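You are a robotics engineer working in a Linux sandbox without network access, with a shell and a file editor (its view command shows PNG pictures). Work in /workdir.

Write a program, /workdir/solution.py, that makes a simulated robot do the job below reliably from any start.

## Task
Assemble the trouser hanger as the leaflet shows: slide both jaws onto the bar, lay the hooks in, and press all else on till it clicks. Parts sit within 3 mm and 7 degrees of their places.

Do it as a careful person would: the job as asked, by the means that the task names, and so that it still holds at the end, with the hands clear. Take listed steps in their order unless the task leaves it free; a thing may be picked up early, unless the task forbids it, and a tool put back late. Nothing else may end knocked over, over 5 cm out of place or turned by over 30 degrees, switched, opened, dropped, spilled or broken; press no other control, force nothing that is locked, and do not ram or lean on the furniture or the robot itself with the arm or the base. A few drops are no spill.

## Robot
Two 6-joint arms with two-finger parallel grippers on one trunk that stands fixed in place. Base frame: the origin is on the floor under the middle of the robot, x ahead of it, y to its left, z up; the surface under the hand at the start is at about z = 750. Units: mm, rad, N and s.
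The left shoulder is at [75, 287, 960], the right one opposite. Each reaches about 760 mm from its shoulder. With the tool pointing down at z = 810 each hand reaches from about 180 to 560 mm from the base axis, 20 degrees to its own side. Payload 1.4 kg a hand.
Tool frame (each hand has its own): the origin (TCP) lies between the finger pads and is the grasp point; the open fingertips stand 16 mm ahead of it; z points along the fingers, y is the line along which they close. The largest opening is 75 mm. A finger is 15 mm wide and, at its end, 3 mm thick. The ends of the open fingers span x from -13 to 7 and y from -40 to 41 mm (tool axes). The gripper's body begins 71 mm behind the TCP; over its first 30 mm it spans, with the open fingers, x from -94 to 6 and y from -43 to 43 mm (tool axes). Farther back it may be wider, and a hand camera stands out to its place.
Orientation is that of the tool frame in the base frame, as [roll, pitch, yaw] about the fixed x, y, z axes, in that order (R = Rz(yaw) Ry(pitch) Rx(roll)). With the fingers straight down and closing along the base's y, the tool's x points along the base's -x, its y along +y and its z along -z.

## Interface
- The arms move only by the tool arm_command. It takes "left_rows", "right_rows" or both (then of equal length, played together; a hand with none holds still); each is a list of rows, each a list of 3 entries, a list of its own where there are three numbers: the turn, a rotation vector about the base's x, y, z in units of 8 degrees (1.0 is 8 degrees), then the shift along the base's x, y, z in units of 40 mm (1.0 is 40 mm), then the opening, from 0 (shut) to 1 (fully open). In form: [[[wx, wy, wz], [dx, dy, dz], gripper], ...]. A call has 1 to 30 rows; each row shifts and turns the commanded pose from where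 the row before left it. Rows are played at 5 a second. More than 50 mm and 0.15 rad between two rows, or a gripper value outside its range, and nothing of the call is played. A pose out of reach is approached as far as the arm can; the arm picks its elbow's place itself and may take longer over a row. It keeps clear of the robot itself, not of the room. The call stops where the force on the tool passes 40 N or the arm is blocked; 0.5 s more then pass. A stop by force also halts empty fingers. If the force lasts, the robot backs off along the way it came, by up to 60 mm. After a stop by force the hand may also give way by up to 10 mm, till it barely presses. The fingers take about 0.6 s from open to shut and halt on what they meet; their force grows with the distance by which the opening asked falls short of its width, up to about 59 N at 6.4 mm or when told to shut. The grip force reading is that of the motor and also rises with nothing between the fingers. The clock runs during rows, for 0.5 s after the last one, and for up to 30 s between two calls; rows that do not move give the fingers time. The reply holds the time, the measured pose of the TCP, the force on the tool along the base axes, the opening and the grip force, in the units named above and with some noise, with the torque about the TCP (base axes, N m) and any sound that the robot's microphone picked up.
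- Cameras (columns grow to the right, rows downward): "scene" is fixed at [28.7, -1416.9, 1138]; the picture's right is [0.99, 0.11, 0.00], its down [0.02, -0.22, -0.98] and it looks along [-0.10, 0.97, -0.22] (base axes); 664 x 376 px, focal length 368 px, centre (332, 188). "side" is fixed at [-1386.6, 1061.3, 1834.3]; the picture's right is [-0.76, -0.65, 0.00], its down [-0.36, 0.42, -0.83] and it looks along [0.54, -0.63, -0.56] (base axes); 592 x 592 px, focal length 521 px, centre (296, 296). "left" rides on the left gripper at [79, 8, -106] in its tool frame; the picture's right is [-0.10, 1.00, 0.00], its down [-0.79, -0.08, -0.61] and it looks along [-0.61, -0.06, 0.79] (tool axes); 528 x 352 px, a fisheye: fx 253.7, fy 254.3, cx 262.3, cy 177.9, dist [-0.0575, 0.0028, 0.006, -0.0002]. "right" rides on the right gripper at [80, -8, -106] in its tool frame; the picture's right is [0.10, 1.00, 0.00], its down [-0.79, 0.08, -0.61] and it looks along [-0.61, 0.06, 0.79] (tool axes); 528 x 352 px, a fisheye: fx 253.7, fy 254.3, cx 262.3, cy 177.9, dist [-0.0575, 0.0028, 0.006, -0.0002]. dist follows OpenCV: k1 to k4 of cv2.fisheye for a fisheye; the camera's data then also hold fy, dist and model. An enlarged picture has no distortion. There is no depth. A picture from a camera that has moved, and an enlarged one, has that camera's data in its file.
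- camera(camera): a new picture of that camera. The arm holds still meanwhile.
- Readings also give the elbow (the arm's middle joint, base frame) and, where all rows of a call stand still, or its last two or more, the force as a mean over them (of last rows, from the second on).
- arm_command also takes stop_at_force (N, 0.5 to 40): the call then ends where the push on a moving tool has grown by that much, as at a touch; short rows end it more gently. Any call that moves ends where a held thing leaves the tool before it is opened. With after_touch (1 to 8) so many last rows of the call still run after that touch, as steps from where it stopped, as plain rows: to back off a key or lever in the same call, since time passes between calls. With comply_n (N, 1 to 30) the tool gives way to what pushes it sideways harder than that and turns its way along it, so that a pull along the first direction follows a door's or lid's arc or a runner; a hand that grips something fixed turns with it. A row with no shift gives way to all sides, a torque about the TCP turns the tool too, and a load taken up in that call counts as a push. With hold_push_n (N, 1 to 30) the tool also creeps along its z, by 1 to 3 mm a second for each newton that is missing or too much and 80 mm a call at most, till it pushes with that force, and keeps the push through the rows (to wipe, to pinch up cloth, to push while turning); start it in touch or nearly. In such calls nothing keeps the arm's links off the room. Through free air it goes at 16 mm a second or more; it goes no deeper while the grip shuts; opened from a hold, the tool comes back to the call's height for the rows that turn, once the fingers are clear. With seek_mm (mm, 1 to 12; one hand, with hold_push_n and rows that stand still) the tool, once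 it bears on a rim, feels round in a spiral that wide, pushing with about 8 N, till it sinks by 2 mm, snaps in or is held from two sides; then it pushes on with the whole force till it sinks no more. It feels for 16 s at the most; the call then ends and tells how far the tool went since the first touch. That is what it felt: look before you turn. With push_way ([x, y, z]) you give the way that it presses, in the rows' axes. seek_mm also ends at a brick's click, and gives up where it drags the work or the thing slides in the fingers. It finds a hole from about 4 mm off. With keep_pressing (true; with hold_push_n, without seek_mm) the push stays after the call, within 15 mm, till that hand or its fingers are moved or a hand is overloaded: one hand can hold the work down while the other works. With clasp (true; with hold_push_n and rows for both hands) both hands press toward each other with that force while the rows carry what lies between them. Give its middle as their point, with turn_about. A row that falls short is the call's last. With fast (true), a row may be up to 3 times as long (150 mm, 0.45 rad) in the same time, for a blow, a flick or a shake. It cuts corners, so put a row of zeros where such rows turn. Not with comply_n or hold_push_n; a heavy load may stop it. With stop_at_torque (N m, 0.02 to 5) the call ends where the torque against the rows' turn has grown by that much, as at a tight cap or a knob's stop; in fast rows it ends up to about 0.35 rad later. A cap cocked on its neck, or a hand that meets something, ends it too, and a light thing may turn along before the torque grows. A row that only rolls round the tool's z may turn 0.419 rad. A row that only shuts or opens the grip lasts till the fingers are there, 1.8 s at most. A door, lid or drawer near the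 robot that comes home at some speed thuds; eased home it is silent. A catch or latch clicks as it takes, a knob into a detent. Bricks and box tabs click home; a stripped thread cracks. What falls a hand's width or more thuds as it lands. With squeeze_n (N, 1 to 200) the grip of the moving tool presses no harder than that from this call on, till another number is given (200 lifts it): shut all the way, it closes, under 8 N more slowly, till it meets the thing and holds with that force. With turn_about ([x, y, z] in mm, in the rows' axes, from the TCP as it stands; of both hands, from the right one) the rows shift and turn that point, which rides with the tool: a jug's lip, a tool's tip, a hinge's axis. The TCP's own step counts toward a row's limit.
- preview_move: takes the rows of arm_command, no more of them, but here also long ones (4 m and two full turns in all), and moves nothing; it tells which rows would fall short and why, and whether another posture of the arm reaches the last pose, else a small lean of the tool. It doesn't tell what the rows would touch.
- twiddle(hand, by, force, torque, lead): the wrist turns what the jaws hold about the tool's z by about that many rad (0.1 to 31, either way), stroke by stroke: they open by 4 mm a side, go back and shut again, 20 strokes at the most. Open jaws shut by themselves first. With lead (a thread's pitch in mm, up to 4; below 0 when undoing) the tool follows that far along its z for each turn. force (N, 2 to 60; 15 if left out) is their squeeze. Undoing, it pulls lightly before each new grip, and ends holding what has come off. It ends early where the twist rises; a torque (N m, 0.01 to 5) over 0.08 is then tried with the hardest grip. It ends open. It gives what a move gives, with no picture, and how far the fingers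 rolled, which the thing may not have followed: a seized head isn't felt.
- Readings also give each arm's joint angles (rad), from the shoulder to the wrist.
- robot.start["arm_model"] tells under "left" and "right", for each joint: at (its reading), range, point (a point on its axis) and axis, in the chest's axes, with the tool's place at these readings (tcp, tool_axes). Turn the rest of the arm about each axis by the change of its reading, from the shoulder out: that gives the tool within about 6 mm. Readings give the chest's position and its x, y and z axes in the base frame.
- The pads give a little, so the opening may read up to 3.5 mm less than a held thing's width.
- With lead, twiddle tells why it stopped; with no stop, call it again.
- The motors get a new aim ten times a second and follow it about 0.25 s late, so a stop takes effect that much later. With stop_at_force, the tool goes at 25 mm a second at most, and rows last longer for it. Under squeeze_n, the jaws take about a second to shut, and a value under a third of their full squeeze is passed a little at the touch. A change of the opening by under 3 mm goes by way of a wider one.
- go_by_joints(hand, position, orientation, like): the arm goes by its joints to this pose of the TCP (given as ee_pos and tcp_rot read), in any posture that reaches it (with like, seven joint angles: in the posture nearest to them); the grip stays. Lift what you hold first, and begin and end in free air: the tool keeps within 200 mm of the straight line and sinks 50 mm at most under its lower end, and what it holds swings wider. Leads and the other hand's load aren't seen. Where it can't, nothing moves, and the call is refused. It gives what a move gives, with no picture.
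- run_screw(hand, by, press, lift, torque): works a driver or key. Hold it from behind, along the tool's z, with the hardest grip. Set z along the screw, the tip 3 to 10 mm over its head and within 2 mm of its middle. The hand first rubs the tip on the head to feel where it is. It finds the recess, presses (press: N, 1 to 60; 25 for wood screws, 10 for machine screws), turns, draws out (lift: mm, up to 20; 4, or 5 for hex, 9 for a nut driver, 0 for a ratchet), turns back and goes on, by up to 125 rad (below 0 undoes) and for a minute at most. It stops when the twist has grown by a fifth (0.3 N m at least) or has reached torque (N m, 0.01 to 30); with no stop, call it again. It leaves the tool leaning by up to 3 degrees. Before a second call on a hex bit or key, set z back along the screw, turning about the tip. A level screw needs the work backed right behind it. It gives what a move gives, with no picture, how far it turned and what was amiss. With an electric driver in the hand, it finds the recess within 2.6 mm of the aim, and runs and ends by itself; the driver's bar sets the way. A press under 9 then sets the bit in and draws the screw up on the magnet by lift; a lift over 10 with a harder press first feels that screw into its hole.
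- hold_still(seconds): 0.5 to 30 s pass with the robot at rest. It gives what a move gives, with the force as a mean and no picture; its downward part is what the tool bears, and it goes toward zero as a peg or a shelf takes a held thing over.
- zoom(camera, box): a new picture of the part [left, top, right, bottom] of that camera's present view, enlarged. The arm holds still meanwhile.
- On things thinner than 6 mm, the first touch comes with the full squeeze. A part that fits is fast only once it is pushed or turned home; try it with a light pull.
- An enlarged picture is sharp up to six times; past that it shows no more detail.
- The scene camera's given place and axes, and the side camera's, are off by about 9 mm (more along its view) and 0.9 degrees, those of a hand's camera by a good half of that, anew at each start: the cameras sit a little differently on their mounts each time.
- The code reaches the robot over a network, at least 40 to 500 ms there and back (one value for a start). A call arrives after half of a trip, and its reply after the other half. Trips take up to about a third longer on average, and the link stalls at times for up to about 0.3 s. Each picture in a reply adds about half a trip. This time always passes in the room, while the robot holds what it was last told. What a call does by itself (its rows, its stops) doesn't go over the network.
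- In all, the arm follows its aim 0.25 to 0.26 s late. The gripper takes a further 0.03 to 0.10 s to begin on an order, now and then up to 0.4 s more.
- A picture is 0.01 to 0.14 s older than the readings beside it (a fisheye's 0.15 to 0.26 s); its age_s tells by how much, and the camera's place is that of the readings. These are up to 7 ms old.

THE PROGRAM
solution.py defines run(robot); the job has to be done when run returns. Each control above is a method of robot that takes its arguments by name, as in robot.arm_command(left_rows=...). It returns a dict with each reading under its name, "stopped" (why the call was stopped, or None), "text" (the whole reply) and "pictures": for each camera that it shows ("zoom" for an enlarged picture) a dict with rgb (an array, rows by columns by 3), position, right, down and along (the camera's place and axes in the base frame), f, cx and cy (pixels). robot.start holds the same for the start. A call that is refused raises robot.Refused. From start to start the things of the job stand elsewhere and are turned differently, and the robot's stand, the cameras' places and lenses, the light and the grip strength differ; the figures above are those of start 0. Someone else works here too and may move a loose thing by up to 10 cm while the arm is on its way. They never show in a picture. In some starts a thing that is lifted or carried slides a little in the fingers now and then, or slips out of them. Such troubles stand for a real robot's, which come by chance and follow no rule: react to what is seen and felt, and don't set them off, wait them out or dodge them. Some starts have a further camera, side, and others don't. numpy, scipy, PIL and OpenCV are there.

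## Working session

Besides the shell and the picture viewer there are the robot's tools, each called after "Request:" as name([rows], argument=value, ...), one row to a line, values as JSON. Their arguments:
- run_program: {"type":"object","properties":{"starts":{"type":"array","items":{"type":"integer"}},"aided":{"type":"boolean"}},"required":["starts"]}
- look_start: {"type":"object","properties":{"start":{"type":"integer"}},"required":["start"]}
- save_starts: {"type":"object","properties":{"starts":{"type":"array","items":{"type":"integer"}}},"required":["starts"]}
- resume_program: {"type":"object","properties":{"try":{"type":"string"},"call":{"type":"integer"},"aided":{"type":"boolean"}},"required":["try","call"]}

Start 0 reads:
time_s: 0.0
left_ee_pos: [257.7, 84.6, 1004.8]
left_tcp_rot: [-3.131, -0.003, 3.129]
left_ft_force: [-1.0, -0.1, -0.1]
left_ft_torque: [0.01, 0.0, 0.02]
left_grip_width: 75.0
left_grasp_force: 0.1
left_joint angles: [0.724, 0.199, 0.0, 1.508, 1.429, 1.56, 0.712]
left_elbow: [113.9, 252.1, 1219.1]
right_ee_pos: [321.2, -229.1, 964.4]
right_tcp_rot: [3.131, 0.002, -3.133]
right_ft_force: [0.1, 0.0, 0.1]
right_ft_torque: [0.01, -0.02, 0.0]
right_grip_width: 75.0
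right_grasp_force: 0.1
right_joint angles: [0.225, 0.155, 0.0, 1.719, 1.262, 1.562, 0.216]
right_elbow: [119.1, -285.9, 1220.9]
chest position: [-0.0, 0.1, 960.1]
chest axes: [[1.0, -0.0002, 0.0], [0.0002, 1.0, 0.0], [0.0, 0.0, 1.0]]
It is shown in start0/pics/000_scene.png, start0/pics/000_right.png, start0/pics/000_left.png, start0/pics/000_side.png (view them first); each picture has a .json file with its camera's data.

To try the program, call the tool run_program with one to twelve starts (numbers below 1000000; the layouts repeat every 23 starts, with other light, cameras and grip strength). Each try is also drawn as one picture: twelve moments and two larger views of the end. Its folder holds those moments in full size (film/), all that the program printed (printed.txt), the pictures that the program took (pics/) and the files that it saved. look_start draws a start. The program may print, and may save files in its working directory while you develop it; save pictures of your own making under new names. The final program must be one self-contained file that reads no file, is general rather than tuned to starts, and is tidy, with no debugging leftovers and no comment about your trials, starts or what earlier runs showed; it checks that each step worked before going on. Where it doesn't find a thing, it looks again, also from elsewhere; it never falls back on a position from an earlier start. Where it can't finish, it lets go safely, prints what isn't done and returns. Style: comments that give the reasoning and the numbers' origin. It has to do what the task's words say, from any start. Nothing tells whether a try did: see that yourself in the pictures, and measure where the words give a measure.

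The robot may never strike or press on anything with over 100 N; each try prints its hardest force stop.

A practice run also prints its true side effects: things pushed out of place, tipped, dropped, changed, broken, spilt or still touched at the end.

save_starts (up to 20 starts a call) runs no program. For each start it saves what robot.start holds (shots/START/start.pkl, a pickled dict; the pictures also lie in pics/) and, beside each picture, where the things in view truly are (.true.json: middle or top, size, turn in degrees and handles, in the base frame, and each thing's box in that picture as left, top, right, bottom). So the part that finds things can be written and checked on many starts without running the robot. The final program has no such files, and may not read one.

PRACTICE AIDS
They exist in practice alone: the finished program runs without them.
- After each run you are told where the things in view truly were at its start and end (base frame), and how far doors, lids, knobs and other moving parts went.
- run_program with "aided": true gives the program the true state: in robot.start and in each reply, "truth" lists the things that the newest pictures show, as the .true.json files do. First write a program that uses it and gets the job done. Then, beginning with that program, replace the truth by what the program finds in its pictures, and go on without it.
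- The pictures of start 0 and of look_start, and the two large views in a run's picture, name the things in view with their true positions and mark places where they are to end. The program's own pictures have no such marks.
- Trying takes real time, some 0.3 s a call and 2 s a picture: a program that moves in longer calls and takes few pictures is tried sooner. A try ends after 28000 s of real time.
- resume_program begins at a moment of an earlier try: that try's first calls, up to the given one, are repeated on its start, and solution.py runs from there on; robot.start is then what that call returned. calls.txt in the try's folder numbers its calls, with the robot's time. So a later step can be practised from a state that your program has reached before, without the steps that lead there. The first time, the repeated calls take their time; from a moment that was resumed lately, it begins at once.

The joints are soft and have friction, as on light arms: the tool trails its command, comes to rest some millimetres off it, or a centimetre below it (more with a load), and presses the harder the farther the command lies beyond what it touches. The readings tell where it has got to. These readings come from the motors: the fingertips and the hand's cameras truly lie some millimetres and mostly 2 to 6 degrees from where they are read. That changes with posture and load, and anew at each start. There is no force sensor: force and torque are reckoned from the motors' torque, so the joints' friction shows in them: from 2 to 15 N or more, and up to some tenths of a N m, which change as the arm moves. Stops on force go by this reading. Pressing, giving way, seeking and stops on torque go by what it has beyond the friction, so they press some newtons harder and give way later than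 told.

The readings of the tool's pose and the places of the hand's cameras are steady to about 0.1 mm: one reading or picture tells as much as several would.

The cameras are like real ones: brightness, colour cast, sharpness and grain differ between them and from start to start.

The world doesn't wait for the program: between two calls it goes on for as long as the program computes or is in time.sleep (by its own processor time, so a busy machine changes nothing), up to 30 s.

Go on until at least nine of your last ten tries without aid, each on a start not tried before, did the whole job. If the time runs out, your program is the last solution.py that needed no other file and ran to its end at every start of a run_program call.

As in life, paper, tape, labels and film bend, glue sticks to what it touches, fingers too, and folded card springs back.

```bash
cd /workdir; ls -laR . | head -50; cat start0/pics/*.json; nproc; free -g
```

```text
.:
total 16
drwxr-xr-x  4 agent agent 4096 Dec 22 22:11 .
drwxr-xr-x 22 root  root  4096 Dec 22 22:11 ..
drwxr-xr-x  2 agent agent 4096 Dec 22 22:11 pics
drwxr-xr-x  3 agent agent 4096 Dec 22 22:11 start0

./pics:
total 8
drwxr-xr-x 2 agent agent 4096 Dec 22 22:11 .
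drwxr-xr-x 4 agent agent 4096 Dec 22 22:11 ..

./start0:
total 12
drwxr-xr-x 3 agent agent 4096 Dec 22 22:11 .
drwxr-xr-x 4 agent agent 4096 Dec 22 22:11 ..
drwxr-xr-x 2 agent agent 4096 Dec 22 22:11 pics

./start0/pics:
total 1512
drwxr-xr-x 2 agent agent   4096 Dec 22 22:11 .
drwxr-xr-x 3 agent agent   4096 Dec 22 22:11 ..
-rw-r--r-- 1 agent agent    272 Jan  1  1970 000_left.json
-rw-r--r-- 1 agent agent 235845 Jan  1  1970 000_left.png
-rw-r--r-- 1 agent agent    271 Jan  1  1970 000_right.json
-rw-r--r-- 1 agent agent 307743 Jan  1  1970 000_right.png
-rw-r--r-- 1 agent agent    196 Jan  1  1970 000_scene.json
-rw-r--r-- 1 agent agent 401297 Jan  1  1970 000_scene.png
-rw-r--r-- 1 agent agent    200 Jan  1  1970 000_side.json
-rw-r--r-- 1 agent agent 571891 Jan  1  1970 000_side.png
{"position": [178.5, 94.9, 1111.9], "right": [0.1091, 0.994, -0.0101], "down": [0.7875, -0.0802, 0.6111], "along": [0.6067, -0.0747, -0.7914], "f": 253.7, "cx": 262.3, "cy": 177.9, "fy": 254.3, "dist": [-0.0575, 0.0028, 0.006, -0.0002], "model": "fisheye", "age_s": 0.159}{"position": [242.3, -239.6, 1070.8], "right": [-0.1055, 0.9943, 0.0103], "down": [0.7843, 0.0768, 0.6156], "along": [0.6113, 0.073, -0.788], "f": 253.7, "cx": 262.3, "cy": 177.9, "fy": 254.3, "dist": [-0.0575, 0.0028, 0.006, -0.0002], "model": "fisheye", "age_s": 0.225}{"position": [28.7, -1416.9, 1138.0], "right": [0.9942, 0.1072, 0.0], "down": [0.0238, -0.2204, -0.9751], "along": [-0.1045, 0.9695, -0.2217], "f": 367.9, "cx": 332.0, "cy": 188.0, "age_s": 0.046}{"position": [-1386.6, 1061.3, 1834.3], "right": [-0.7592, -0.6509, 0.0], "down": [-0.3622, 0.4225, -0.8309], "along": [0.5408, -0.6308, -0.5565], "f": 520.8, "cx": 296.0, "cy": 296.0, "age_s": 0.018}2
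               total        used        free      shared  buff/cache   available
Mem:               3           0           3           0           0           3
Swap:              0           0           0
```

View /workdir/start0/pics/000_scene.png

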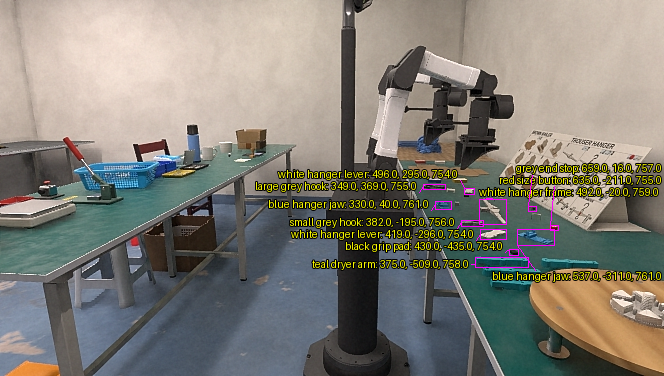

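View /workdir/start0/pics/000_right.png

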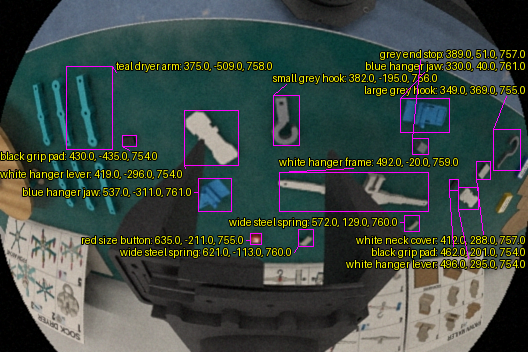

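View /workdir/start0/pics/000_left.png

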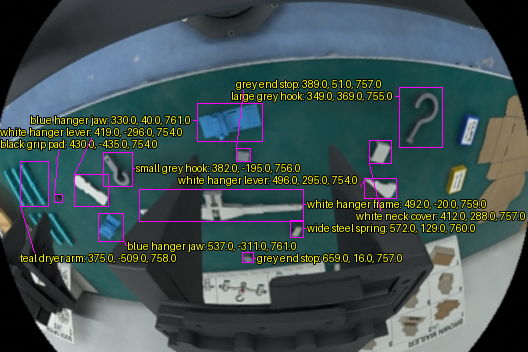

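View /workdir/start0/pics/000_side.png

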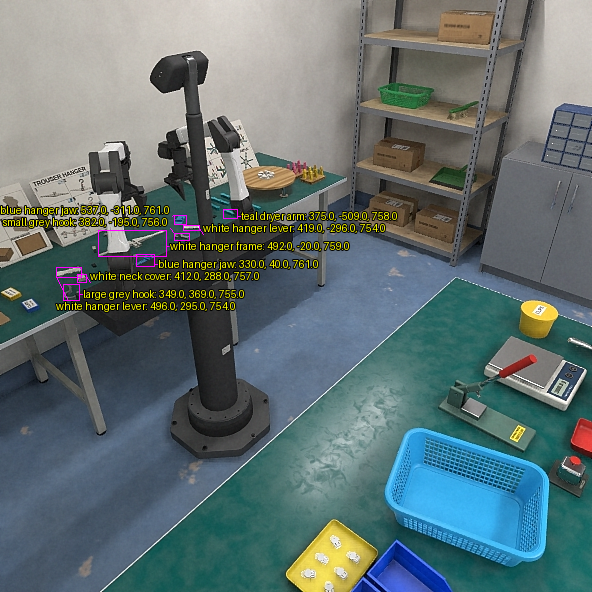

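Request:
save_starts(starts=[0,1,2,3,4,5,6,7,8,9,10,11])

```text
shots/0: start.pkl, pics/000_scene.true.json, pics/000_right.true.json, pics/000_left.true.json, pics/000_side.true.json
shots/1: start.pkl, pics/000_scene.true.json, pics/000_right.true.json, pics/000_left.true.json, pics/000_side.true.json
shots/2: start.pkl, pics/000_scene.true.json, pics/000_right.true.json, pics/000_left.true.json, pics/000_side.true.json
shots/3: start.pkl, pics/000_scene.true.json, pics/000_right.true.json, pics/000_left.true.json, pics/000_side.true.json
shots/4: start.pkl, pics/000_scene.true.json, pics/000_right.true.json, pics/000_left.true.json, pics/000_side.true.json
shots/5: start.pkl, pics/000_scene.true.json, pics/000_right.true.json, pics/000_left.true.json, pics/000_side.true.json
shots/6: start.pkl, pics/000_scene.true.json, pics/000_right.true.json, pics/000_left.true.json, pics/000_side.true.json
shots/7: start.pkl, pics/000_scene.true.json, pics/000_right.true.json, pics/000_left.true.json, pics/000_side.true.json
shots/8: start.pkl, pics/000_scene.true.json, pics/000_right.true.json, pics/000_left.true.json, pics/000_side.true.json
shots/9: start.pkl, pics/000_scene.true.json, pics/000_right.true.json, pics/000_left.true.json, pics/000_side.true.json
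shots/10: start.pkl, pics/000_scene.true.json, pics/000_right.true.json, pics/000_left.true.json, pics/000_side.true.json
shots/11: start.pkl, pics/000_scene.true.json, pics/000_right.true.json, pics/000_left.true.json, pics/000_side.true.json
```

```bash
cd /workdir; cat shots/0/pics/000_right.true.json; echo; python3 -c "
import pickle
s=pickle.load(open('shots/0/start.pkl','rb'))
for k,v in s.items():
    if k!='pictures': print(k, v)
print({k:list(v.keys()) for k,v in s['pictures'].items()})
"; python3 -V; pip list 2>/dev/null | head -50; which gcc g++ cc
```

```text
{"time_s": 0.0, "things": [{"name": "white hanger frame", "centre": [492.0, -20.0, 759.0], "size": [332.0, 64.0, 19.0], "yaw": 85.0, "tilt": 0, "foot_top_z": [750.0, 769.0], "box": [279, 172, 428, 211]}, {"name": "large grey hook", "centre": [349.0, 369.0, 755.0], "size": [56.0, 102.0, 10.0], "yaw": 65.0, "tilt": 0, "foot_top_z": [750.0, 760.0], "box": [493, 129, 520, 170]}, {"name": "small grey hook", "centre": [382.0, -195.0, 756.0], "size": [36.0, 72.0, 12.0], "yaw": 105.0, "tilt": 0, "foot_top_z": [750.0, 762.0], "box": [273, 95, 299, 145]}, {"name": "blue hanger jaw", "centre": [330.0, 40.0, 761.0], "size": [36.0, 92.0, 23.0], "yaw": -174.0, "tilt": 0, "foot_top_z": [750.0, 773.0], "box": [400, 98, 449, 132]}, {"name": "blue hanger jaw", "centre": [537.0, -311.0, 761.0], "size": [36.0, 92.0, 23.0], "yaw": 38.0, "tilt": 0, "foot_top_z": [750.0, 773.0], "box": [198, 178, 231, 211]}, {"name": "white neck cover", "centre": [412.0, 288.0, 757.0], "size": [35.0, 27.0, 13.0], "yaw": -19.0, "tilt": 0, "foot_top_z": [750.0, 763.0], "box": [476, 161, 490, 179]}, {"name": "red size button", "centre": [635.0, -211.0, 755.0], "size": [22.0, 22.0, 10.0], "yaw": 176.0, "tilt": 0, "foot_top_z": [750.0, 760.0], "box":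 [250, 233, 261, 244]}, {"name": "black grip pad", "centre": [462.0, 201.0, 754.0], "size": [22.0, 14.0, 8.0], "yaw": 168.0, "tilt": 0, "foot_top_z": [750.0, 758.0], "box": [449, 179, 458, 190]}, {"name": "white hanger lever", "centre": [496.0, 295.0, 754.0], "size": [34.0, 92.0, 8.0], "yaw": 161.0, "tilt": 0, "foot_top_z": [750.0, 758.0], "box": [458, 187, 478, 209]}, {"name": "wide steel spring", "centre": [572.0, 129.0, 760.0], "size": [29.0, 12.0, 21.0], "yaw": -24.0, "tilt": 0, "foot_top_z": [750.0, 771.0], "box": [404, 215, 419, 231]}, {"name": "grey end stop", "centre": [389.0, 51.0, 757.0], "size": [16.0, 20.0, 14.0], "yaw": 164.0, "tilt": 0, "foot_top_z": [750.0, 764.0], "box": [412, 138, 428, 154]}, {"name": "black grip pad", "centre": [430.0, -435.0, 754.0], "size": [22.0, 14.0, 8.0], "yaw": 99.0, "tilt": 0, "foot_top_z": [750.0, 758.0], "box": [122, 135, 136, 146]}, {"name": "white hanger lever", "centre": [419.0, -296.0, 754.0], "size": [34.0, 92.0, 8.0], "yaw": 130.0, "tilt": 0, "foot_top_z": [750.0, 758.0], "box": [184, 110, 238, 165]}, {"name": "wide steel spring", "centre": [621.0, -113.0, 760.0], "size": [29.0, 12.0, 21.0], "yaw": 156.0, "tilt": 0, "foot_top_z": [750.0, 771.0], "box": [298, 229, 313, 246]}, {"name": "grey end stop", "centre": [659.0, 16.0, 757.0], "size": [16.0, 20.0, 14.0], "yaw": -68.0, "tilt": 0, "foot_top_z": [750.0, 764.0]}, {"name": "teal dryer arm", "centre": [375.0, -509.0, 758.0], "size": [126.0, 21.0, 16.0], "yaw": 2.0, "tilt": 0, "foot_top_z": [750.0, 766.0], "box": [66, 66, 112, 149]}]}
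stopped None
text time_s: 0.0
left_ee_pos: [257.7, 84.6, 1004.8]
left_tcp_rot: [-3.131, -0.003, 3.129]
left_ft_force: [-1.0, -0.1, -0.1]
left_ft_torque: [0.01, 0.0, 0.02]
left_grip_width: 75.0
left_grasp_force: 0.1
left_joint angles: [0.724, 0.199, 0.0, 1.508, 1.429, 1.56, 0.712]
left_elbow: [113.9, 252.1, 1219.1]
right_ee_pos: [321.2, -229.1, 964.4]
right_tcp_rot: [3.131, 0.002, -3.133]
right_ft_force: [0.1, 0.0, 0.1]
right_ft_torque: [0.01, -0.02, 0.0]
right_grip_width: 75.0
right_grasp_force: 0.1
right_joint angles: [0.225, 0.155, 0.0, 1.719, 1.262, 1.562, 0.216]
right_elbow: [119.1, -285.9, 1220.9]
chest position: [-0.0, 0.1, 960.1]
chest axes: [[1.0, -0.0002, 0.0], [0.0002, 1.0, 0.0], [0.0, 0.0, 1.0]]
time_s 0.0
left_ee_pos [257.7, 84.6, 1004.8]
left_tcp_rot [-3.131, -0.003, 3.129]
left_ft_force [-1.0, -0.1, -0.1]
left_ft_torque [0.01, 0.0, 0.02]
left_grip_width 75.0
left_grasp_force 0.1
left_joint angles [0.724, 0.199, 0.0, 1.508, 1.429, 1.56, 0.712]
left_elbow [113.9, 252.1, 1219.1]
right_ee_pos [321.2, -229.1, 964.4]
right_tcp_rot [3.131, 0.002, -3.133]
right_ft_force [0.1, 0.0, 0.1]
right_ft_torque [0.01, -0.02, 0.0]
right_grip_width 75.0
right_grasp_force 0.1
right_joint angles [0.225, 0.155, 0.0, 1.719, 1.262, 1.562, 0.216]
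right_elbow [119.1, -285.9, 1220.9]
chest position [-0.0, 0.1, 960.1]
chest axes [[1.0, -0.0002, 0.0], [0.0002, 1.0, 0.0], [0.0, 0.0, 1.0]]
arm_model {'left': {'at': [0.72379, 0.19914, 0.0, 1.50796, 1.42977, 1.56067, 0.71262], 'range': [[-2.58309, 3.01942], [-1.53589, 2.05949], [0.0, 0.0], [0.03491, 3.05433], [-1.53589, 1.53589], [0.03491, 3.10669], [-2.05949, 2.05949]], 'point': [[60.0, 300.0, -40.9], [75.0, 286.7, 0.0], [75.0, 286.7, 0.0], [114.1, 252.1, 258.8], [302.1, 86.0, 284.9], [332.0, 59.6, 211.1], [302.2, 85.4, 175.6]], 'axis': [[0.0, 0.0, -1.0], [0.6623, 0.7493, 0.0], [0.0, 0.0, 0.0], [0.6623, 0.7493, 0.0], [0.6623, 0.7493, 0.0], [0.7493, -0.6623, 0.0046], [0.0033, 0.0106, 0.9999]], 'slides': [False, False, False, False, False, False, False], 'tcp': [257.8, 84.5, 44.8], 'tool_axes': [[-0.9999, 0.0113, 0.0032], [0.0113, 0.9999, -0.0107], [-0.0033, -0.0106, -0.9999]]}, 'right': {'at': [0.2248, 0.15516, 0.0, 1.71967, 1.26257, 1.56137, 0.21625], 'range': [[-2.58309, 3.01942], [-1.53589, 2.05949], [0.0, 0.0], [0.03491, 3.05433], [-1.53589, 1.53589], [0.03491, 3.10669], [-2.05949, 2.05949]], 'point': [[60.0, -300.0, -40.9], [79.5, -295.5, 0.0], [79.5, -295.5, 0.0], [119.3, -286.4, 260.8], [364.6, -230.3, 244.7], [403.5, -221.4, 170.9], [365.0, -229.9, 135.4]], 'axis': [[0.0, 0.0, 1.0], [-0.223, 0.9748, 0.0], [0.0, 0.0, 0.0], [-0.223, 0.9748, 0.0], [-0.223, 0.9748, 0.0], [-0.9748, -0.223, -0.0042], [0.002, 0.0101, -0.9999]], 'slides': [False, False, False, False, False, False, False], 'tcp': [321.3, -229.0, 4.3], 'tool_axes': [[-1.0, -0.0087, -0.0021], [-0.0087, 0.9999, 0.0101], [0.002, 0.0101, -0.9999]]}}
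{'scene': ['position', 'right', 'down', 'along', 'f', 'cx', 'cy', 'age_s', 'rgb'], 'right': ['position', 'right', 'down', 'along', 'f', 'cx', 'cy', 'fy', 'dist', 'model', 'age_s', 'rgb'], 'left': ['position', 'right', 'down', 'along', 'f', 'cx', 'cy', 'fy', 'dist', 'model', 'age_s', 'rgb'], 'side': ['position', 'right', 'down', 'along', 'f', 'cx', 'cy', 'age_s', 'rgb']}
Python 3.13.15which: no gcc in (/usr/local/sbin:/usr/local/bin:/usr/sbin:/usr/bin:/sbin:/bin)
which: no g++ in (/usr/local/sbin:/usr/local/bin:/usr/sbin:/usr/bin:/sbin:/bin)
which: no cc in (/usr/local/sbin:/usr/local/bin:/usr/sbin:/usr/bin:/sbin:/bin)
```

```bash
mkdir -p /workdir/dev; cd /workdir; cat > dev/base0.py <<'EOF'
import numpy as np, cv2, pickle
from scipy.spatial.transform import Rotation as Rot
np.set_printoptions(precision=2, suppress=True, linewidth=200)
DOWN = np.diag([-1.0, 1.0, -1.0])
def Rz(d): return Rot.from_euler('z', d, degrees=True).as_matrix()
def Ry(d): return Rot.from_euler('y', d, degrees=True).as_matrix()
def Rx(d): return Rot.from_euler('x', d, degrees=True).as_matrix()
class Arm:
    def __init__(s, robot, side):
        s.robot, s.side = robot, side
        s.take(robot.start); s.cp, s.cR = s.p.copy(), s.R.copy(); s.g = s.w/75
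    def take(s, r):
        s.r = r
        s.p = np.array(r[s.side+'_ee_pos']); s.R = Rot.from_euler('xyz', r[s.side+'_tcp_rot']).as_matrix()
        s.f = np.array(r[s.side+'_ft_force']); s.w = r[s.side+'_grip_width']
    def move(s, p=None, R=None, g=None, step=40, still=0, **kw):
        p = s.cp if p is None else np.array(p, float); R = s.cR if R is None else R
        if g is not None: s.g = g
        rv = Rot.from_matrix(R @ s.cR.T).as_rotvec(); d = p - s.cp
        n = int(max(1, np.ceil(np.linalg.norm(d)/step), np.ceil(np.linalg.norm(rv)/0.14)))
        rows = [[(np.degrees(rv)/8/n).tolist(), (d/40/n).tolist(), s.g]]*n + [[[0,0,0],[0,0,0],s.g]]*still
        for i in range(0, len(rows), 30):
            r = s.robot.arm_command(**{s.side+'_rows': rows[i:i+30]}, **kw)
        s.take(r); s.cp, s.cR = p, R
        print(s.side, 't', r['time_s'], 'cmd', p, 'err', s.p-p, 'rot', np.degrees(Rot.from_matrix(s.R@R.T).as_rotvec()), 'f', s.f, 'w', s.w, r['stopped'], list(r['pictures']))
        return r
EOF
cat dev/base0.py > solution.py; cat >> solution.py <<'EOF'
def run(robot):
    import os; print(os.getcwd(), os.listdir('.'), os.path.exists('/workdir/dev'))
    L, R = Arm(robot,'left'), Arm(robot,'right')
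    r = robot.zoom(camera='scene', box=[490,120,640,230]); print(r['text']); print({k:(v if k!='rgb' else v.shape) for k,v in r['pictures']['zoom'].items()})
    L.move([300,300,1000])
    r=R.move([480,-60,1000], Ry(-45)@DOWN); print(r['text'])
    r=R.move()
    r=R.move()
    r = robot.camera(camera='right')
    r = robot.zoom(camera='right', box=[130,0,400,180]); print(r['text']); print({k:(v if k!='rgb' else v.shape) for k,v in r['pictures']['zoom'].items()})
EOF
```

```text
(no output)
```

Request:
run_program(starts=[0], aided=true)

```text
start 0: the program ran to its end; ended at 7 s after 7 calls; force stops 0; side effects: none; picture: runs/002_start0/film.png
truly, at the start (base frame, mm): white hanger frame middle [492.0, -20.0, 759.0], turned 85.0 degrees; large grey hook middle [349.0, 369.0, 755.0], turned 65.0 degrees; small grey hook middle [382.0, -195.0, 756.0], turned 105.0 degrees; blue hanger jaw middle [330.0, 40.0, 761.0], turned -174.0 degrees; blue hanger jaw middle [537.0, -311.0, 761.0], turned 38.0 degrees; white neck cover middle [412.0, 288.0, 757.0], turned -19.0 degrees; red size button middle [635.0, -211.0, 755.0], turned 176.0 degrees; black grip pad middle [462.0, 201.0, 754.0], turned 168.0 degrees; white hanger lever middle [496.0, 295.0, 754.0], turned 161.0 degrees; wide steel spring middle [572.0, 129.0, 760.0], turned -24.0 degrees; grey end stop middle [389.0, 51.0, 757.0], turned 164.0 degrees; black grip pad middle [430.0, -435.0, 754.0], turned 99.0 degrees; white hanger lever middle [419.0, -296.0, 754.0], turned 130.0 degrees; wide steel spring middle [621.0, -113.0, 760.0], turned 156.0 degrees; grey end stop middle [659.0, 16.0, 757.0], turned -68.0 degrees; teal dryer arm middle [375.0, -509.0, 758.0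], turned 2.0 degrees
truly, at the end (base frame, mm): white hanger frame middle [492.0, -20.0, 759.0], turned 85.0 degrees; large grey hook middle [349.0, 369.0, 755.0], turned 65.0 degrees; small grey hook middle [382.0, -195.0, 756.0], turned 105.0 degrees; blue hanger jaw middle [330.0, 40.0, 761.0], turned -174.0 degrees; blue hanger jaw middle [537.0, -311.0, 761.0], turned 38.0 degrees; white neck cover middle [412.0, 288.0, 757.0], turned -19.0 degrees; red size button middle [635.0, -211.0, 755.0], turned 176.0 degrees; black grip pad middle [462.0, 201.0, 754.0], turned 168.0 degrees; white hanger lever middle [496.0, 295.0, 754.0], turned 161.0 degrees; wide steel spring middle [572.0, 129.0, 760.0], turned -24.0 degrees; grey end stop middle [389.0, 51.0, 757.0], turned 164.0 degrees; black grip pad middle [430.0, -435.0, 754.0], turned 99.0 degrees; white hanger lever middle [419.0, -296.0, 754.0], turned 130.0 degrees; wide steel spring middle [621.0, -113.0, 760.0], turned 156.0 degrees; grey end stop middle [659.0, 16.0, 757.0], turned -68.0 degrees; blue packet middle [375.0, 515.0, 758.0], turned -6.0 degrees
/workdir/runs/002_start0 ['.link', 'solution.py', 'printed.txt', 'pics'] True
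3.42 times; it has an f, cx and cy of its own
{'position': array([   28.7, -1416.9,  1138. ]), 'right': array([0.99, 0.11, 0.  ]), 'down': array([ 0.02, -0.22, -0.98]), 'along': array([-0.1 ,  0.97, -0.22]), 'f': 1257.6, 'cx': -464.4, 'cy': 232.4, 'age_s': 0.03, 'rgb': (376, 664, 3)}
left t 2.2 cmd [ 300.  300. 1000.] err [-0.7 -0.4 -2.4] rot [0.69 0.75 2.01] f [ 3.1 -0.2  1.9] w 75.0 None []
right t 4.2 cmd [ 480.  -60. 1000.] err [-15.9  -4.7  -6.7] rot [-0.58  3.11  1.54] f [-6.1 -5.6 -3.3] w 75.0 None []
time_s: 4.2
left_ee_pos: [299.4, 301.4, 997.5]
left_tcp_rot: [3.14, -0.016, 3.14]
left_ft_force: [2.8, -0.6, 0.4]
left_ft_torque: [0.05, 0.05, 0.02]
left_grip_width: 75.0
left_grasp_force: 0.0
left_joint angles: [-0.003, 0.058, 0.0, 1.7, 1.4, 1.573, -0.005]
left_elbow: [94.9, 299.9, 1224.2]
right_ee_pos: [464.1, -64.7, 993.3]
right_tcp_rot: [-3.129, 0.731, -3.106]
right_ft_force: [-6.1, -5.6, -3.3]
right_ft_torque: [-0.1, 0.15, 0.07]
right_grip_width: 75.0
right_grasp_force: 0.0
right_joint angles: [0.623, 0.33, 0.0, 1.497, 0.679, 1.962, 0.463]
right_elbow: [146.1, -238.0, 1210.0]
right joints allow a turn about the tool's z of: [1.571, -2.618]
chest position: [-0.0, 0.1, 960.1]
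chest axes: [[1.0, 0.0, 0.0], [0.0, 1.0, 0.0], [0.0, 0.0, 1.0]]
right t 5.1 cmd [ 480.  -60. 1000.] err [-10.1  -4.8  -3.4] rot [-0.57  1.39  0.87] f [-7.  -6.8 -3.5] w 75.0 None []
right t 6.0 cmd [ 480.  -60. 1000.] err [-10.   -4.8  -3.3] rot [-0.57  1.39  0.75] f [-6.5 -5.8 -3.7] w 75.0 None []
1.31 times; it has an f, cx and cy of its own
{'position': array([ 339.8,  -75. , 1019.3]), 'right': array([-0.08,  0.99, -0.08]), 'down': array([0.15, 0.09, 0.99]), 'along': array([ 0.99,  0.07, -0.15]), 'f': 332.9, 'cx': 256.5, 'cy': 437.1, 'age_s': 0.218, 'rgb': (528, 528, 3)}
```

```bash
cd /workdir; ls -la runs/002_start0 runs/002_start0/*/ | head -60; cat runs/002_start0/calls.txt; cat runs/002_start0/pics/*zoom.json
```

```text
runs/002_start0:
total 1052
drwxr-xr-x 4 agent agent    4096 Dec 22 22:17 .
drwxr-xr-x 3 agent agent    4096 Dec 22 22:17 ..
-rw-r--r-- 1 agent agent     121 Jan  1  1970 calls.txt
drwxr-xr-x 2 agent agent    4096 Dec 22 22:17 film
-rw-r--r-- 1 agent agent 1048132 Jan  1  1970 film.png
drwxr-xr-x 2 agent agent    4096 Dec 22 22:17 pics
-rw-r--r-- 1 agent agent    1861 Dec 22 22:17 printed.txt
-rw-r--r-- 1 agent agent    2177 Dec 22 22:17 solution.py

runs/002_start0/film/:
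total 3188
drwxr-xr-x 2 agent agent   4096 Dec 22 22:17 .
drwxr-xr-x 4 agent agent   4096 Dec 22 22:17 ..
-rw-r--r-- 1 agent agent 290629 Jan  1  1970 00_0s.png
-rw-r--r-- 1 agent agent 290629 Jan  1  1970 01_0s.png
-rw-r--r-- 1 agent agent 290629 Jan  1  1970 02_0s.png
-rw-r--r-- 1 agent agent 248272 Jan  1  1970 03_5s.png
-rw-r--r-- 1 agent agent 248272 Jan  1  1970 04_5s.png
-rw-r--r-- 1 agent agent 248272 Jan  1  1970 05_5s.png
-rw-r--r-- 1 agent agent 248272 Jan  1  1970 06_5s.png
-rw-r--r-- 1 agent agent 248272 Jan  1  1970 07_5s.png
-rw-r--r-- 1 agent agent 248272 Jan  1  1970 08_5s.png
-rw-r--r-- 1 agent agent 291544 Jan  1  1970 09_7s.png
-rw-r--r-- 1 agent agent 291544 Jan  1  1970 10_7s.png
-rw-r--r-- 1 agent agent 291544 Jan  1  1970 11_7s.png

runs/002_start0/pics/:
total 2672
drwxr-xr-x 2 agent agent   4096 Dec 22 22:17 .
drwxr-xr-x 4 agent agent   4096 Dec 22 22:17 ..
-rw-r--r-- 1 agent agent    272 Jan  1  1970 000_left.json
-rw-r--r-- 1 agent agent 220166 Jan  1  1970 000_left.png
-rw-r--r-- 1 agent agent    271 Jan  1  1970 000_right.json
-rw-r--r-- 1 agent agent 304554 Jan  1  1970 000_right.png
-rw-r--r-- 1 agent agent    196 Jan  1  1970 000_scene.json
-rw-r--r-- 1 agent agent 404608 Jan  1  1970 000_scene.png
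-rw-r--r-- 1 agent agent    200 Jan  1  1970 000_side.json
-rw-r--r-- 1 agent agent 583697 Jan  1  1970 000_side.png
-rw-r--r-- 1 agent agent    197 Jan  1  1970 001_zoom.json
-rw-r--r-- 1 agent agent 416705 Jan  1  1970 001_zoom.png
-rw-r--r-- 1 agent agent    273 Jan  1  1970 007_right.json
-rw-r--r-- 1 agent agent 303135 Jan  1  1970 007_right.png
-rw-r--r-- 1 agent agent    197 Jan  1  1970 008_zoom.json
-rw-r--r-- 1 agent agent 453868 Jan  1  1970 008_zoom.png
1 0.1 s zoom
2 2.2 s arm_command
3 4.2 s arm_command
4 5.1 s arm_command
5 6.0 s arm_command
6 6.2 s camera
7 6.6 s zoom
{"position": [28.7, -1416.9, 1138.0], "right": [0.9942, 0.1072, 0.0], "down": [0.0238, -0.2204, -0.9751], "along": [-0.1045, 0.9695, -0.2217], "f": 1257.6, "cx": -464.4, "cy": 232.4, "age_s": 0.03}{"position": [339.8, -75.0, 1019.3], "right": [-0.0831, 0.9936, -0.0768], "down": [0.1453, 0.0883, 0.9854], "along": [0.9859, 0.0707, -0.1517], "f": 332.9, "cx": 256.5, "cy": 437.1, "age_s": 0.218}
```

```bash
cd /workdir; python3 -c "
import cv2,numpy as np
d='runs/002_start0/pics/'
a=cv2.imread(d+'001_zoom.png');b=cv2.imread(d+'007_right.png')[::-1,::-1];c=cv2.imread(d+'008_zoom.png')[::-1,::-1]
o=np.zeros((376+352,664+528,3),np.uint8);o[:376,:664]=a;o[376:,:528]=b;o[:528,664:]=c
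cv2.imwrite('pics/v.png',o)"
```

```text
(no output)
```

View /workdir/pics/v.png

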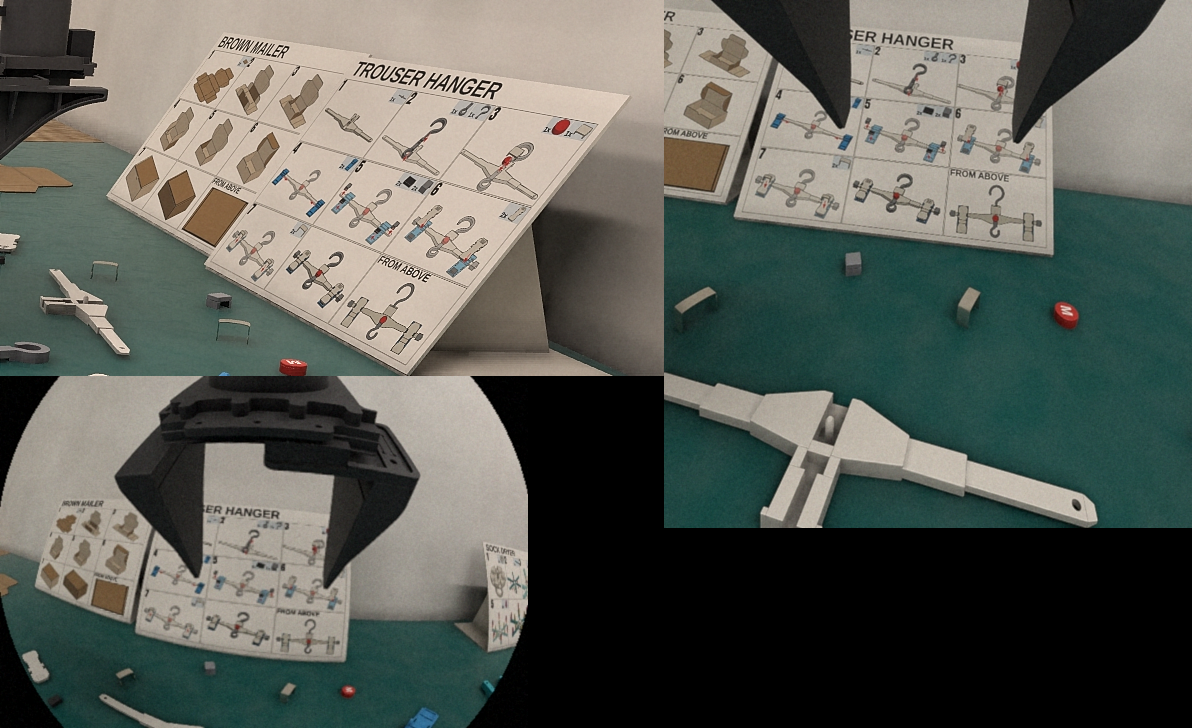

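```bash
cd /workdir; cat >> dev/base0.py <<'EOF'
def cam_of(arm, robot):
    st = robot.start; c = st['pictures'][arm.side]
    p0 = np.array(st[arm.side+'_ee_pos']); R0 = Rot.from_euler('xyz', st[arm.side+'_tcp_rot']).as_matrix()
    Rc = R0.T @ np.array([c['right'], c['down'], c['along']]).T; pc = R0.T @ (np.array(c['position'])-p0)
    return arm.p + arm.R@pc, arm.R@Rc, c
def zoom_at(robot, arm, P, rad):
    pc, Rc, c = cam_of(arm, robot)
    v = Rc.T @ (np.array(P)-pc); th = np.arctan2(np.hypot(*v[:2]), v[2]); k = c['dist']
    td = th*(1+k[0]*th**2+k[1]*th**4+k[2]*th**6+k[3]*th**8); u = v[:2]/np.hypot(*v[:2])*td*[c['f'],c['fy']]+[c['cx'],c['cy']]
    h = rad/np.linalg.norm(v)*c['f']
    box = [max(0,u[0]-h), max(0,u[1]-h), min(528,u[0]+h), min(352,u[1]+h)]
    return robot.zoom(camera=arm.side, box=[int(round(b)) for b in box])
EOF
cat dev/base0.py > solution.py; cat >> solution.py <<'EOF'
def run(robot):
    L, R = Arm(robot,'left'), Arm(robot,'right')
    L.move([300,300,1000])
    r=R.move([600,-20,1120], Ry(-50)@DOWN, still=4)
    r = robot.camera(camera='right')
    for z,x in ((905,880),(845,825),(785,770)):
        for y in (130,0,-130):
            zoom_at(robot,R,[x,y,z],85)
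EOF
cat > dev/mont.py <<'EOF'
import sys,cv2,numpy as np,glob
def mont(ims, cols, size=None, out='/workdir/pics/v.png', labels=None):
    if size: ims=[cv2.resize(a,(int(a.shape[1]*size/max(a.shape[:2])),int(a.shape[0]*size/max(a.shape[:2]))),interpolation=cv2.INTER_AREA) for a in ims]
    h=max(a.shape[0] for a in ims); w=max(a.shape[1] for a in ims); rows=(len(ims)+cols-1)//cols
    o=np.zeros((rows*h,cols*w,3),np.uint8)
    for i,a in enumerate(ims):
        y,x=i//cols*h,i%cols*w; o[y:y+a.shape[0],x:x+a.shape[1]]=a
        if labels: cv2.putText(o,str(labels[i]),(x+3,y+14),0,0.45,(0,255,255),1,cv2.LINE_AA)
    cv2.imwrite(out,o)
if __name__=='__main__':
    cols,size,flip=int(sys.argv[1]),int(sys.argv[2]),int(sys.argv[3]); fs=sys.argv[4:]
    ims=[cv2.imread(f) for f in fs]
    if flip: ims=[a[::-1,::-1] for a in ims]
    mont(ims,cols,size,labels=[f.split('/')[-1][:-4] for f in fs])
EOF
```

```text
(no output)
```

Request:
run_program(starts=[0], aided=true)

```text
start 0: the program ran to its end; ended at 8 s after 12 calls; force stops 0; side effects: none; picture: runs/003_start0/film.png
truly, at the start (base frame, mm): white hanger frame middle [492.0, -20.0, 759.0], turned 85.0 degrees; large grey hook middle [349.0, 369.0, 755.0], turned 65.0 degrees; small grey hook middle [382.0, -195.0, 756.0], turned 105.0 degrees; blue hanger jaw middle [330.0, 40.0, 761.0], turned -174.0 degrees; blue hanger jaw middle [537.0, -311.0, 761.0], turned 38.0 degrees; white neck cover middle [412.0, 288.0, 757.0], turned -19.0 degrees; red size button middle [635.0, -211.0, 755.0], turned 176.0 degrees; black grip pad middle [462.0, 201.0, 754.0], turned 168.0 degrees; white hanger lever middle [496.0, 295.0, 754.0], turned 161.0 degrees; wide steel spring middle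 [572.0, 129.0, 760.0], turned -24.0 degrees; grey end stop middle [389.0, 51.0, 757.0], turned 164.0 degrees; black grip pad middle [430.0, -435.0, 754.0], turned 99.0 degrees; white hanger lever middle [419.0, -296.0, 754.0], turned 130.0 degrees; wide steel spring middle [621.0, -113.0, 760.0], turned 156.0 degrees; grey end stop middle [659.0, 16.0, 757.0], turned -68.0 degrees; teal dryer arm middle [375.0, -509.0, 758.0], turned 2.0 degrees
truly, at the end (base frame, mm): white hanger frame middle [492.0, -20.0, 759.0], turned 85.0 degrees; large grey hook middle [349.0, 369.0, 755.0], turned 65.0 degrees; small grey hook middle [382.0, -195.0, 756.0], turned 105.0 degrees; blue hanger jaw middle [330.0, 40.0, 761.0], turned -174.0 degrees; blue hanger jaw middle [537.0, -311.0, 761.0], turned 38.0 degrees; white neck cover middle [412.0, 288.0, 757.0], turned -19.0 degrees; red size button middle [635.0, -211.0, 755.0], turned 176.0 degrees; black grip pad middle [462.0, 201.0, 754.0], turned 168.0 degrees; white hanger lever middle [496.0, 295.0, 754.0], turned 161.0 degrees; wide steel spring middle [572.0, 129.0, 760.0], turned -24.0 degrees; grey end stop middle [389.0, 51.0, 757.0], turned 164.0 degrees; black grip pad middle [430.0, -435.0, 754.0], turned 99.0 degrees; white hanger lever middle [419.0, -296.0, 754.0], turned 130.0 degrees; wide steel spring middle [621.0, -113.0, 760.0], turned 156.0 degrees; grey end stop middle [659.0, 16.0, 757.0], turned -68.0 degrees; blue packet middle [375.0, 515.0, 758.0], turned -6.0 degrees
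left t 1.9 cmd [ 300.  300. 1000.] err [-1.  -0.5 -2.5] rot [0.69 0.86 2.01] f [ 2.3 -0.2  1.5] w 75.0 None []
right t 4.4 cmd [ 600.  -20. 1120.] err [-87.6 -63.8 -40.1] rot [ 0.98 14.54  1.39] f [-2.8 -2.6 -0.1] w 75.0 None []
```

```bash
cd /workdir; python3 dev/mont.py 3 500 1 runs/003_start0/pics/*zoom.png
```

```text
(no output)
```

View /workdir/pics/v.png

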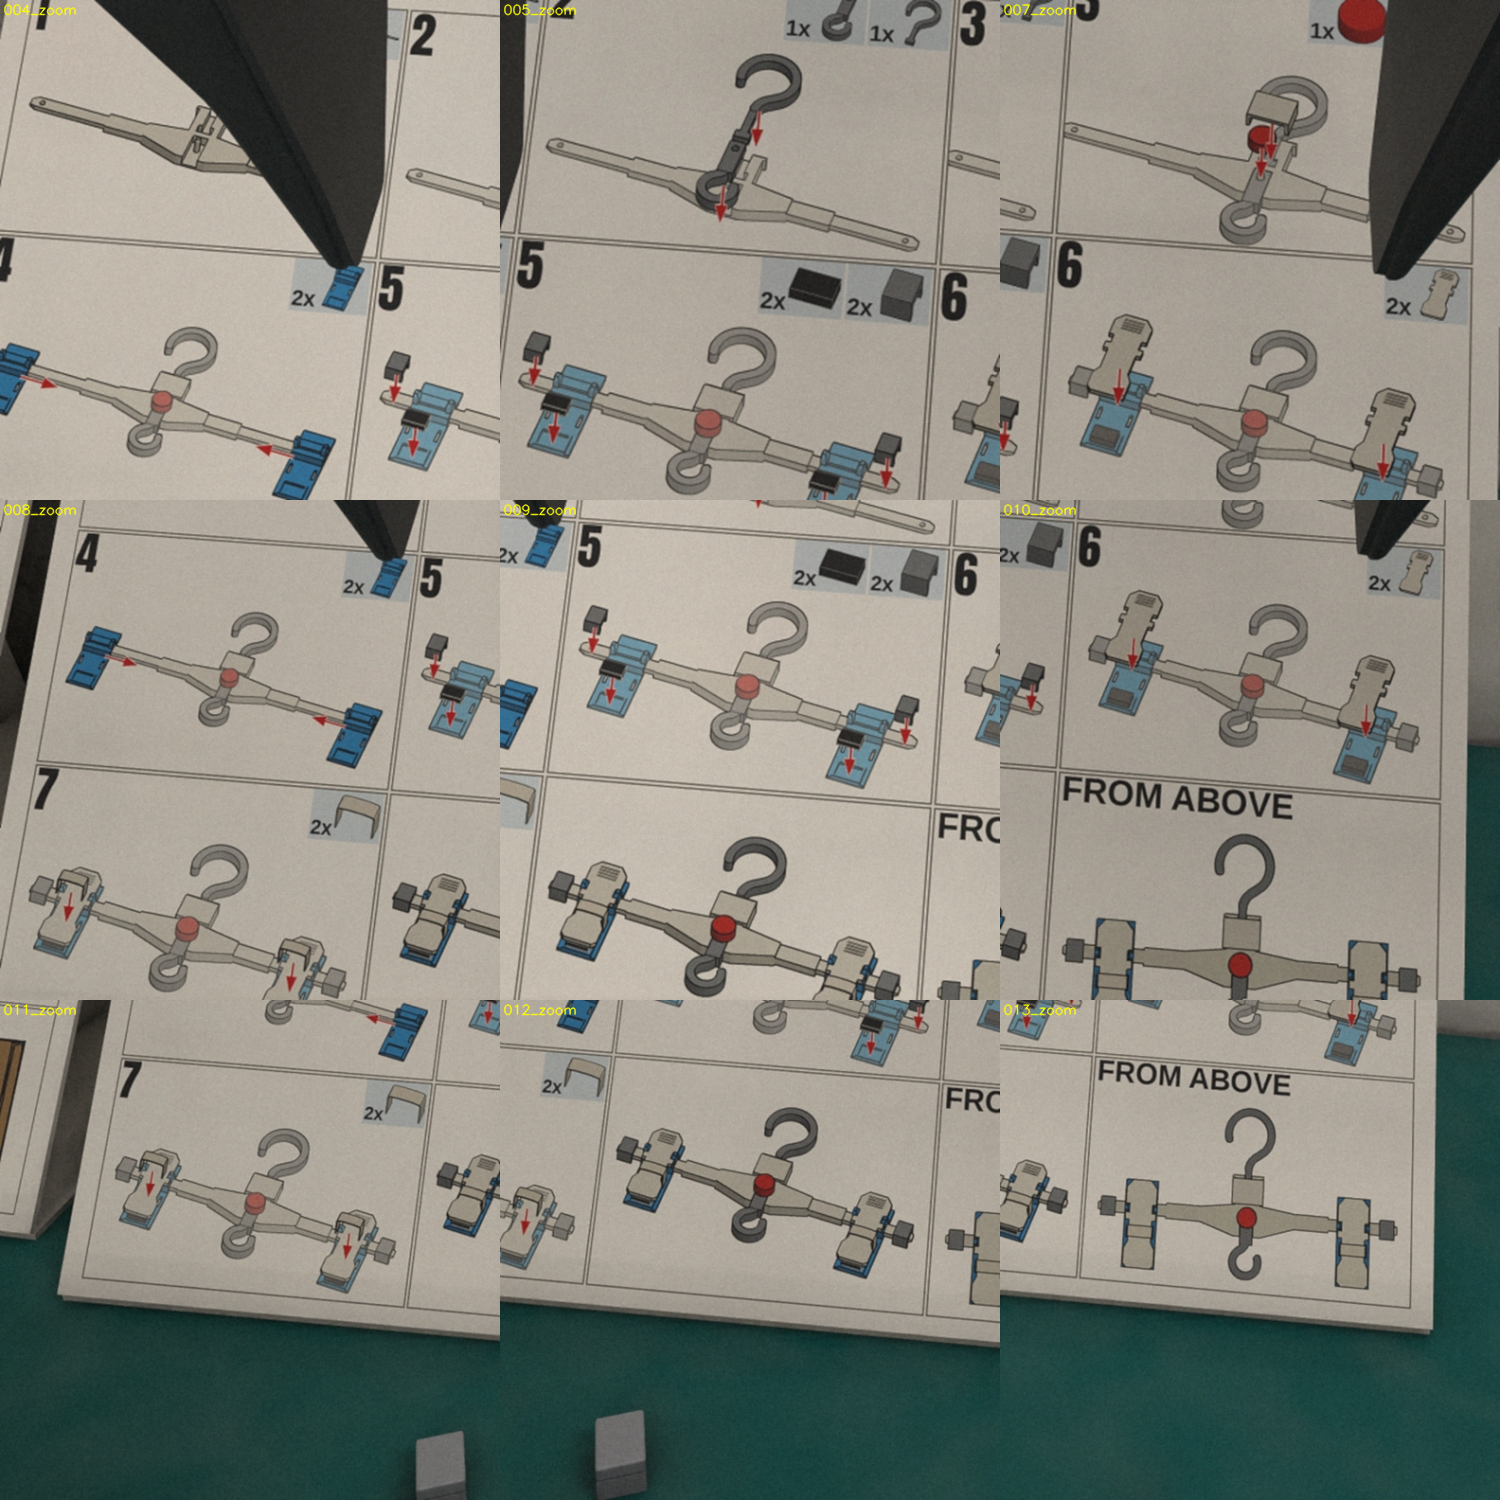

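```bash
cd /workdir; cat > dev/lay.py <<'EOF'
import json,glob,numpy as np,cv2,pickle,sys
sys.path.insert(0,'dev'); from mont import mont
ims=[]
for s in range(12):
    T={}
    for f in glob.glob(f'shots/{s}/pics/*.true.json'):
        for t in json.load(open(f))['things']: T[(t['name'],tuple(t.get('centre',t.get('top'))))]=t
    st=pickle.load(open(f'shots/{s}/start.pkl','rb'))
    im=np.full((330,600,3),255,np.uint8); k=0.45
    P=lambda x,y:(int(300-y*k),int(330-(x-150)*k))
    for (n,c),t in T.items():
        a=np.radians(t['yaw']); sx,sy=t['size'][:2]
        pts=[P(c[0]+u*sx/2*np.cos(a)-v*sy/2*np.sin(a),c[1]+u*sx/2*np.sin(a)+v*sy/2*np.cos(a)) for u,v in((1,1),(-1,1),(-1,-1),(1,-1))]
        cv2.polylines(im,[np.array(pts)],True,(0,0,0),1); cv2.line(im,P(*c[:2]),P(c[0]-sy*.8*np.sin(a),c[1]+sy*.8*np.cos(a)),(0,0,255))
        cv2.putText(im,n.split()[-1][:4],P(*c[:2]),0,.35,(200,0,0))
    for y in(300,-300): cv2.circle(im,P(60,y),int(560*k),(0,180,0))
    ims.append(im)
    fr=[t for t in T.values() if 'frame' in t['name']][0]
    print(s,len(T),fr['centre'],fr['yaw'],fr['size'],st['chest position'],st['chest axes'][0],st['left_ee_pos'],st['right_ee_pos'],list(st['pictures']),st['pictures']['left']['f'])
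    if s<3: print(sorted({(t['name'],tuple(t['size']),t['tilt']) for t in T.values()}))
mont(ims,3,labels=range(12))
EOF
python3 dev/lay.py
```

```text
0 16 [492.0, -20.0, 759.0] 85.0 [332.0, 64.0, 19.0] [-0.0, 0.1, 960.1] [1.0, -0.0002, 0.0] [257.7, 84.6, 1004.8] [321.2, -229.1, 964.4] ['scene', 'right', 'left', 'side'] 253.7
[('black grip pad', (22.0, 14.0, 8.0), 0), ('blue hanger jaw', (36.0, 92.0, 23.0), 0), ('grey end stop', (16.0, 20.0, 14.0), 0), ('large grey hook', (56.0, 102.0, 10.0), 0), ('red size button', (22.0, 22.0, 10.0), 0), ('small grey hook', (36.0, 72.0, 12.0), 0), ('teal dryer arm', (126.0, 21.0, 16.0), 0), ('white hanger frame', (332.0, 64.0, 19.0), 0), ('white hanger lever', (34.0, 92.0, 8.0), 0), ('white neck cover', (35.0, 27.0, 13.0), 0), ('wide steel spring', (29.0, 12.0, 21.0), 0)]
1 16 [507.0, -60.0, 759.0] -90.0 [332.0, 64.0, 19.0] [-0.0, -0.0, 960.0] [1.0, -0.0002, 0.0] [271.0, 446.2, 962.7] [252.5, -474.0, 960.3] ['scene', 'right', 'left', 'side'] 253.7
[('black grip pad', (22.0, 14.0, 8.0), 0), ('blue hanger jaw', (36.0, 92.0, 23.0), 0), ('blue packet', (65.0, 42.0, 16.0), 0), ('grey end stop', (16.0, 20.0, 14.0), 0), ('large grey hook', (56.0, 102.0, 10.0), 0), ('red size button', (22.0, 22.0, 10.0), 0), ('small grey hook', (36.0, 72.0, 12.0), 0), ('white hanger frame', (332.0, 64.0, 19.0), 0), ('white hanger lever', (34.0, 92.0, 8.0), 0), ('white neck cover', (35.0, 27.0, 13.0), 0), ('wide steel spring', (29.0, 12.0, 21.0), 0)]
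2 16 [407.0, -60.0, 759.0] -90.0 [332.0, 64.0, 19.0] [-0.1, 0.1, 960.0] [1.0, -0.0002, 0.0] [310.8, 118.3, 962.8] [345.6, -189.8, 963.5] ['scene', 'right', 'left', 'side'] 253.7
[('black grip pad', (22.0, 14.0, 8.0), 0), ('blue hanger jaw', (36.0, 92.0, 23.0), 0), ('blue packet', (65.0, 42.0, 16.0), 0), ('grey end stop', (16.0, 20.0, 14.0), 0), ('large grey hook', (56.0, 102.0, 10.0), 0), ('red size button', (22.0, 22.0, 10.0), 0), ('small grey hook', (36.0, 72.0, 12.0), 0), ('white hanger frame', (332.0, 64.0, 19.0), 0), ('white hanger lever', (34.0, 92.0, 8.0), 0), ('white neck cover', (35.0, 27.0, 13.0), 0), ('wide steel spring', (29.0, 12.0, 21.0), 0)]
3 16 [461.0, -73.0, 759.0] -96.0 [332.0, 64.0, 19.0] [0.2, -0.0, 960.0] [1.0, -0.0002, 0.0] [319.5, 91.5, 965.1] [354.0, -269.1, 963.3] ['scene', 'right', 'left', 'side'] 253.7
4 16 [446.0, -69.0, 759.0] 86.0 [332.0, 64.0, 19.0] [-0.1, -0.1, 960.0] [1.0, -0.0002, 0.0] [308.5, 123.3, 965.4] [293.1, -158.2, 998.7] ['scene', 'right', 'left', 'side'] 253.7
5 16 [507.0, -66.0, 759.0] -88.0 [332.0, 64.0, 19.0] [-0.2, 0.1, 959.9] [1.0, -0.0002, 0.0] [283.7, 427.3, 962.1] [314.7, -237.9, 989.4] ['scene', 'right', 'left', 'side'] 253.7
6 16 [468.0, -112.0, 759.0] 93.0 [332.0, 64.0, 19.0] [-0.1, 0.1, 959.9] [1.0, -0.0002, 0.0] [299.0, 147.7, 985.7] [267.3, -455.0, 1015.2] ['scene', 'right', 'left', 'side'] 253.7Traceback (most recent call last):
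  File "/workdir/dev/lay.py", line 12, in <module>
    a=np.radians(t['yaw']); sx,sy=t['size'][:2]
                 ~^^^^^^^
KeyError: 'yaw'
```

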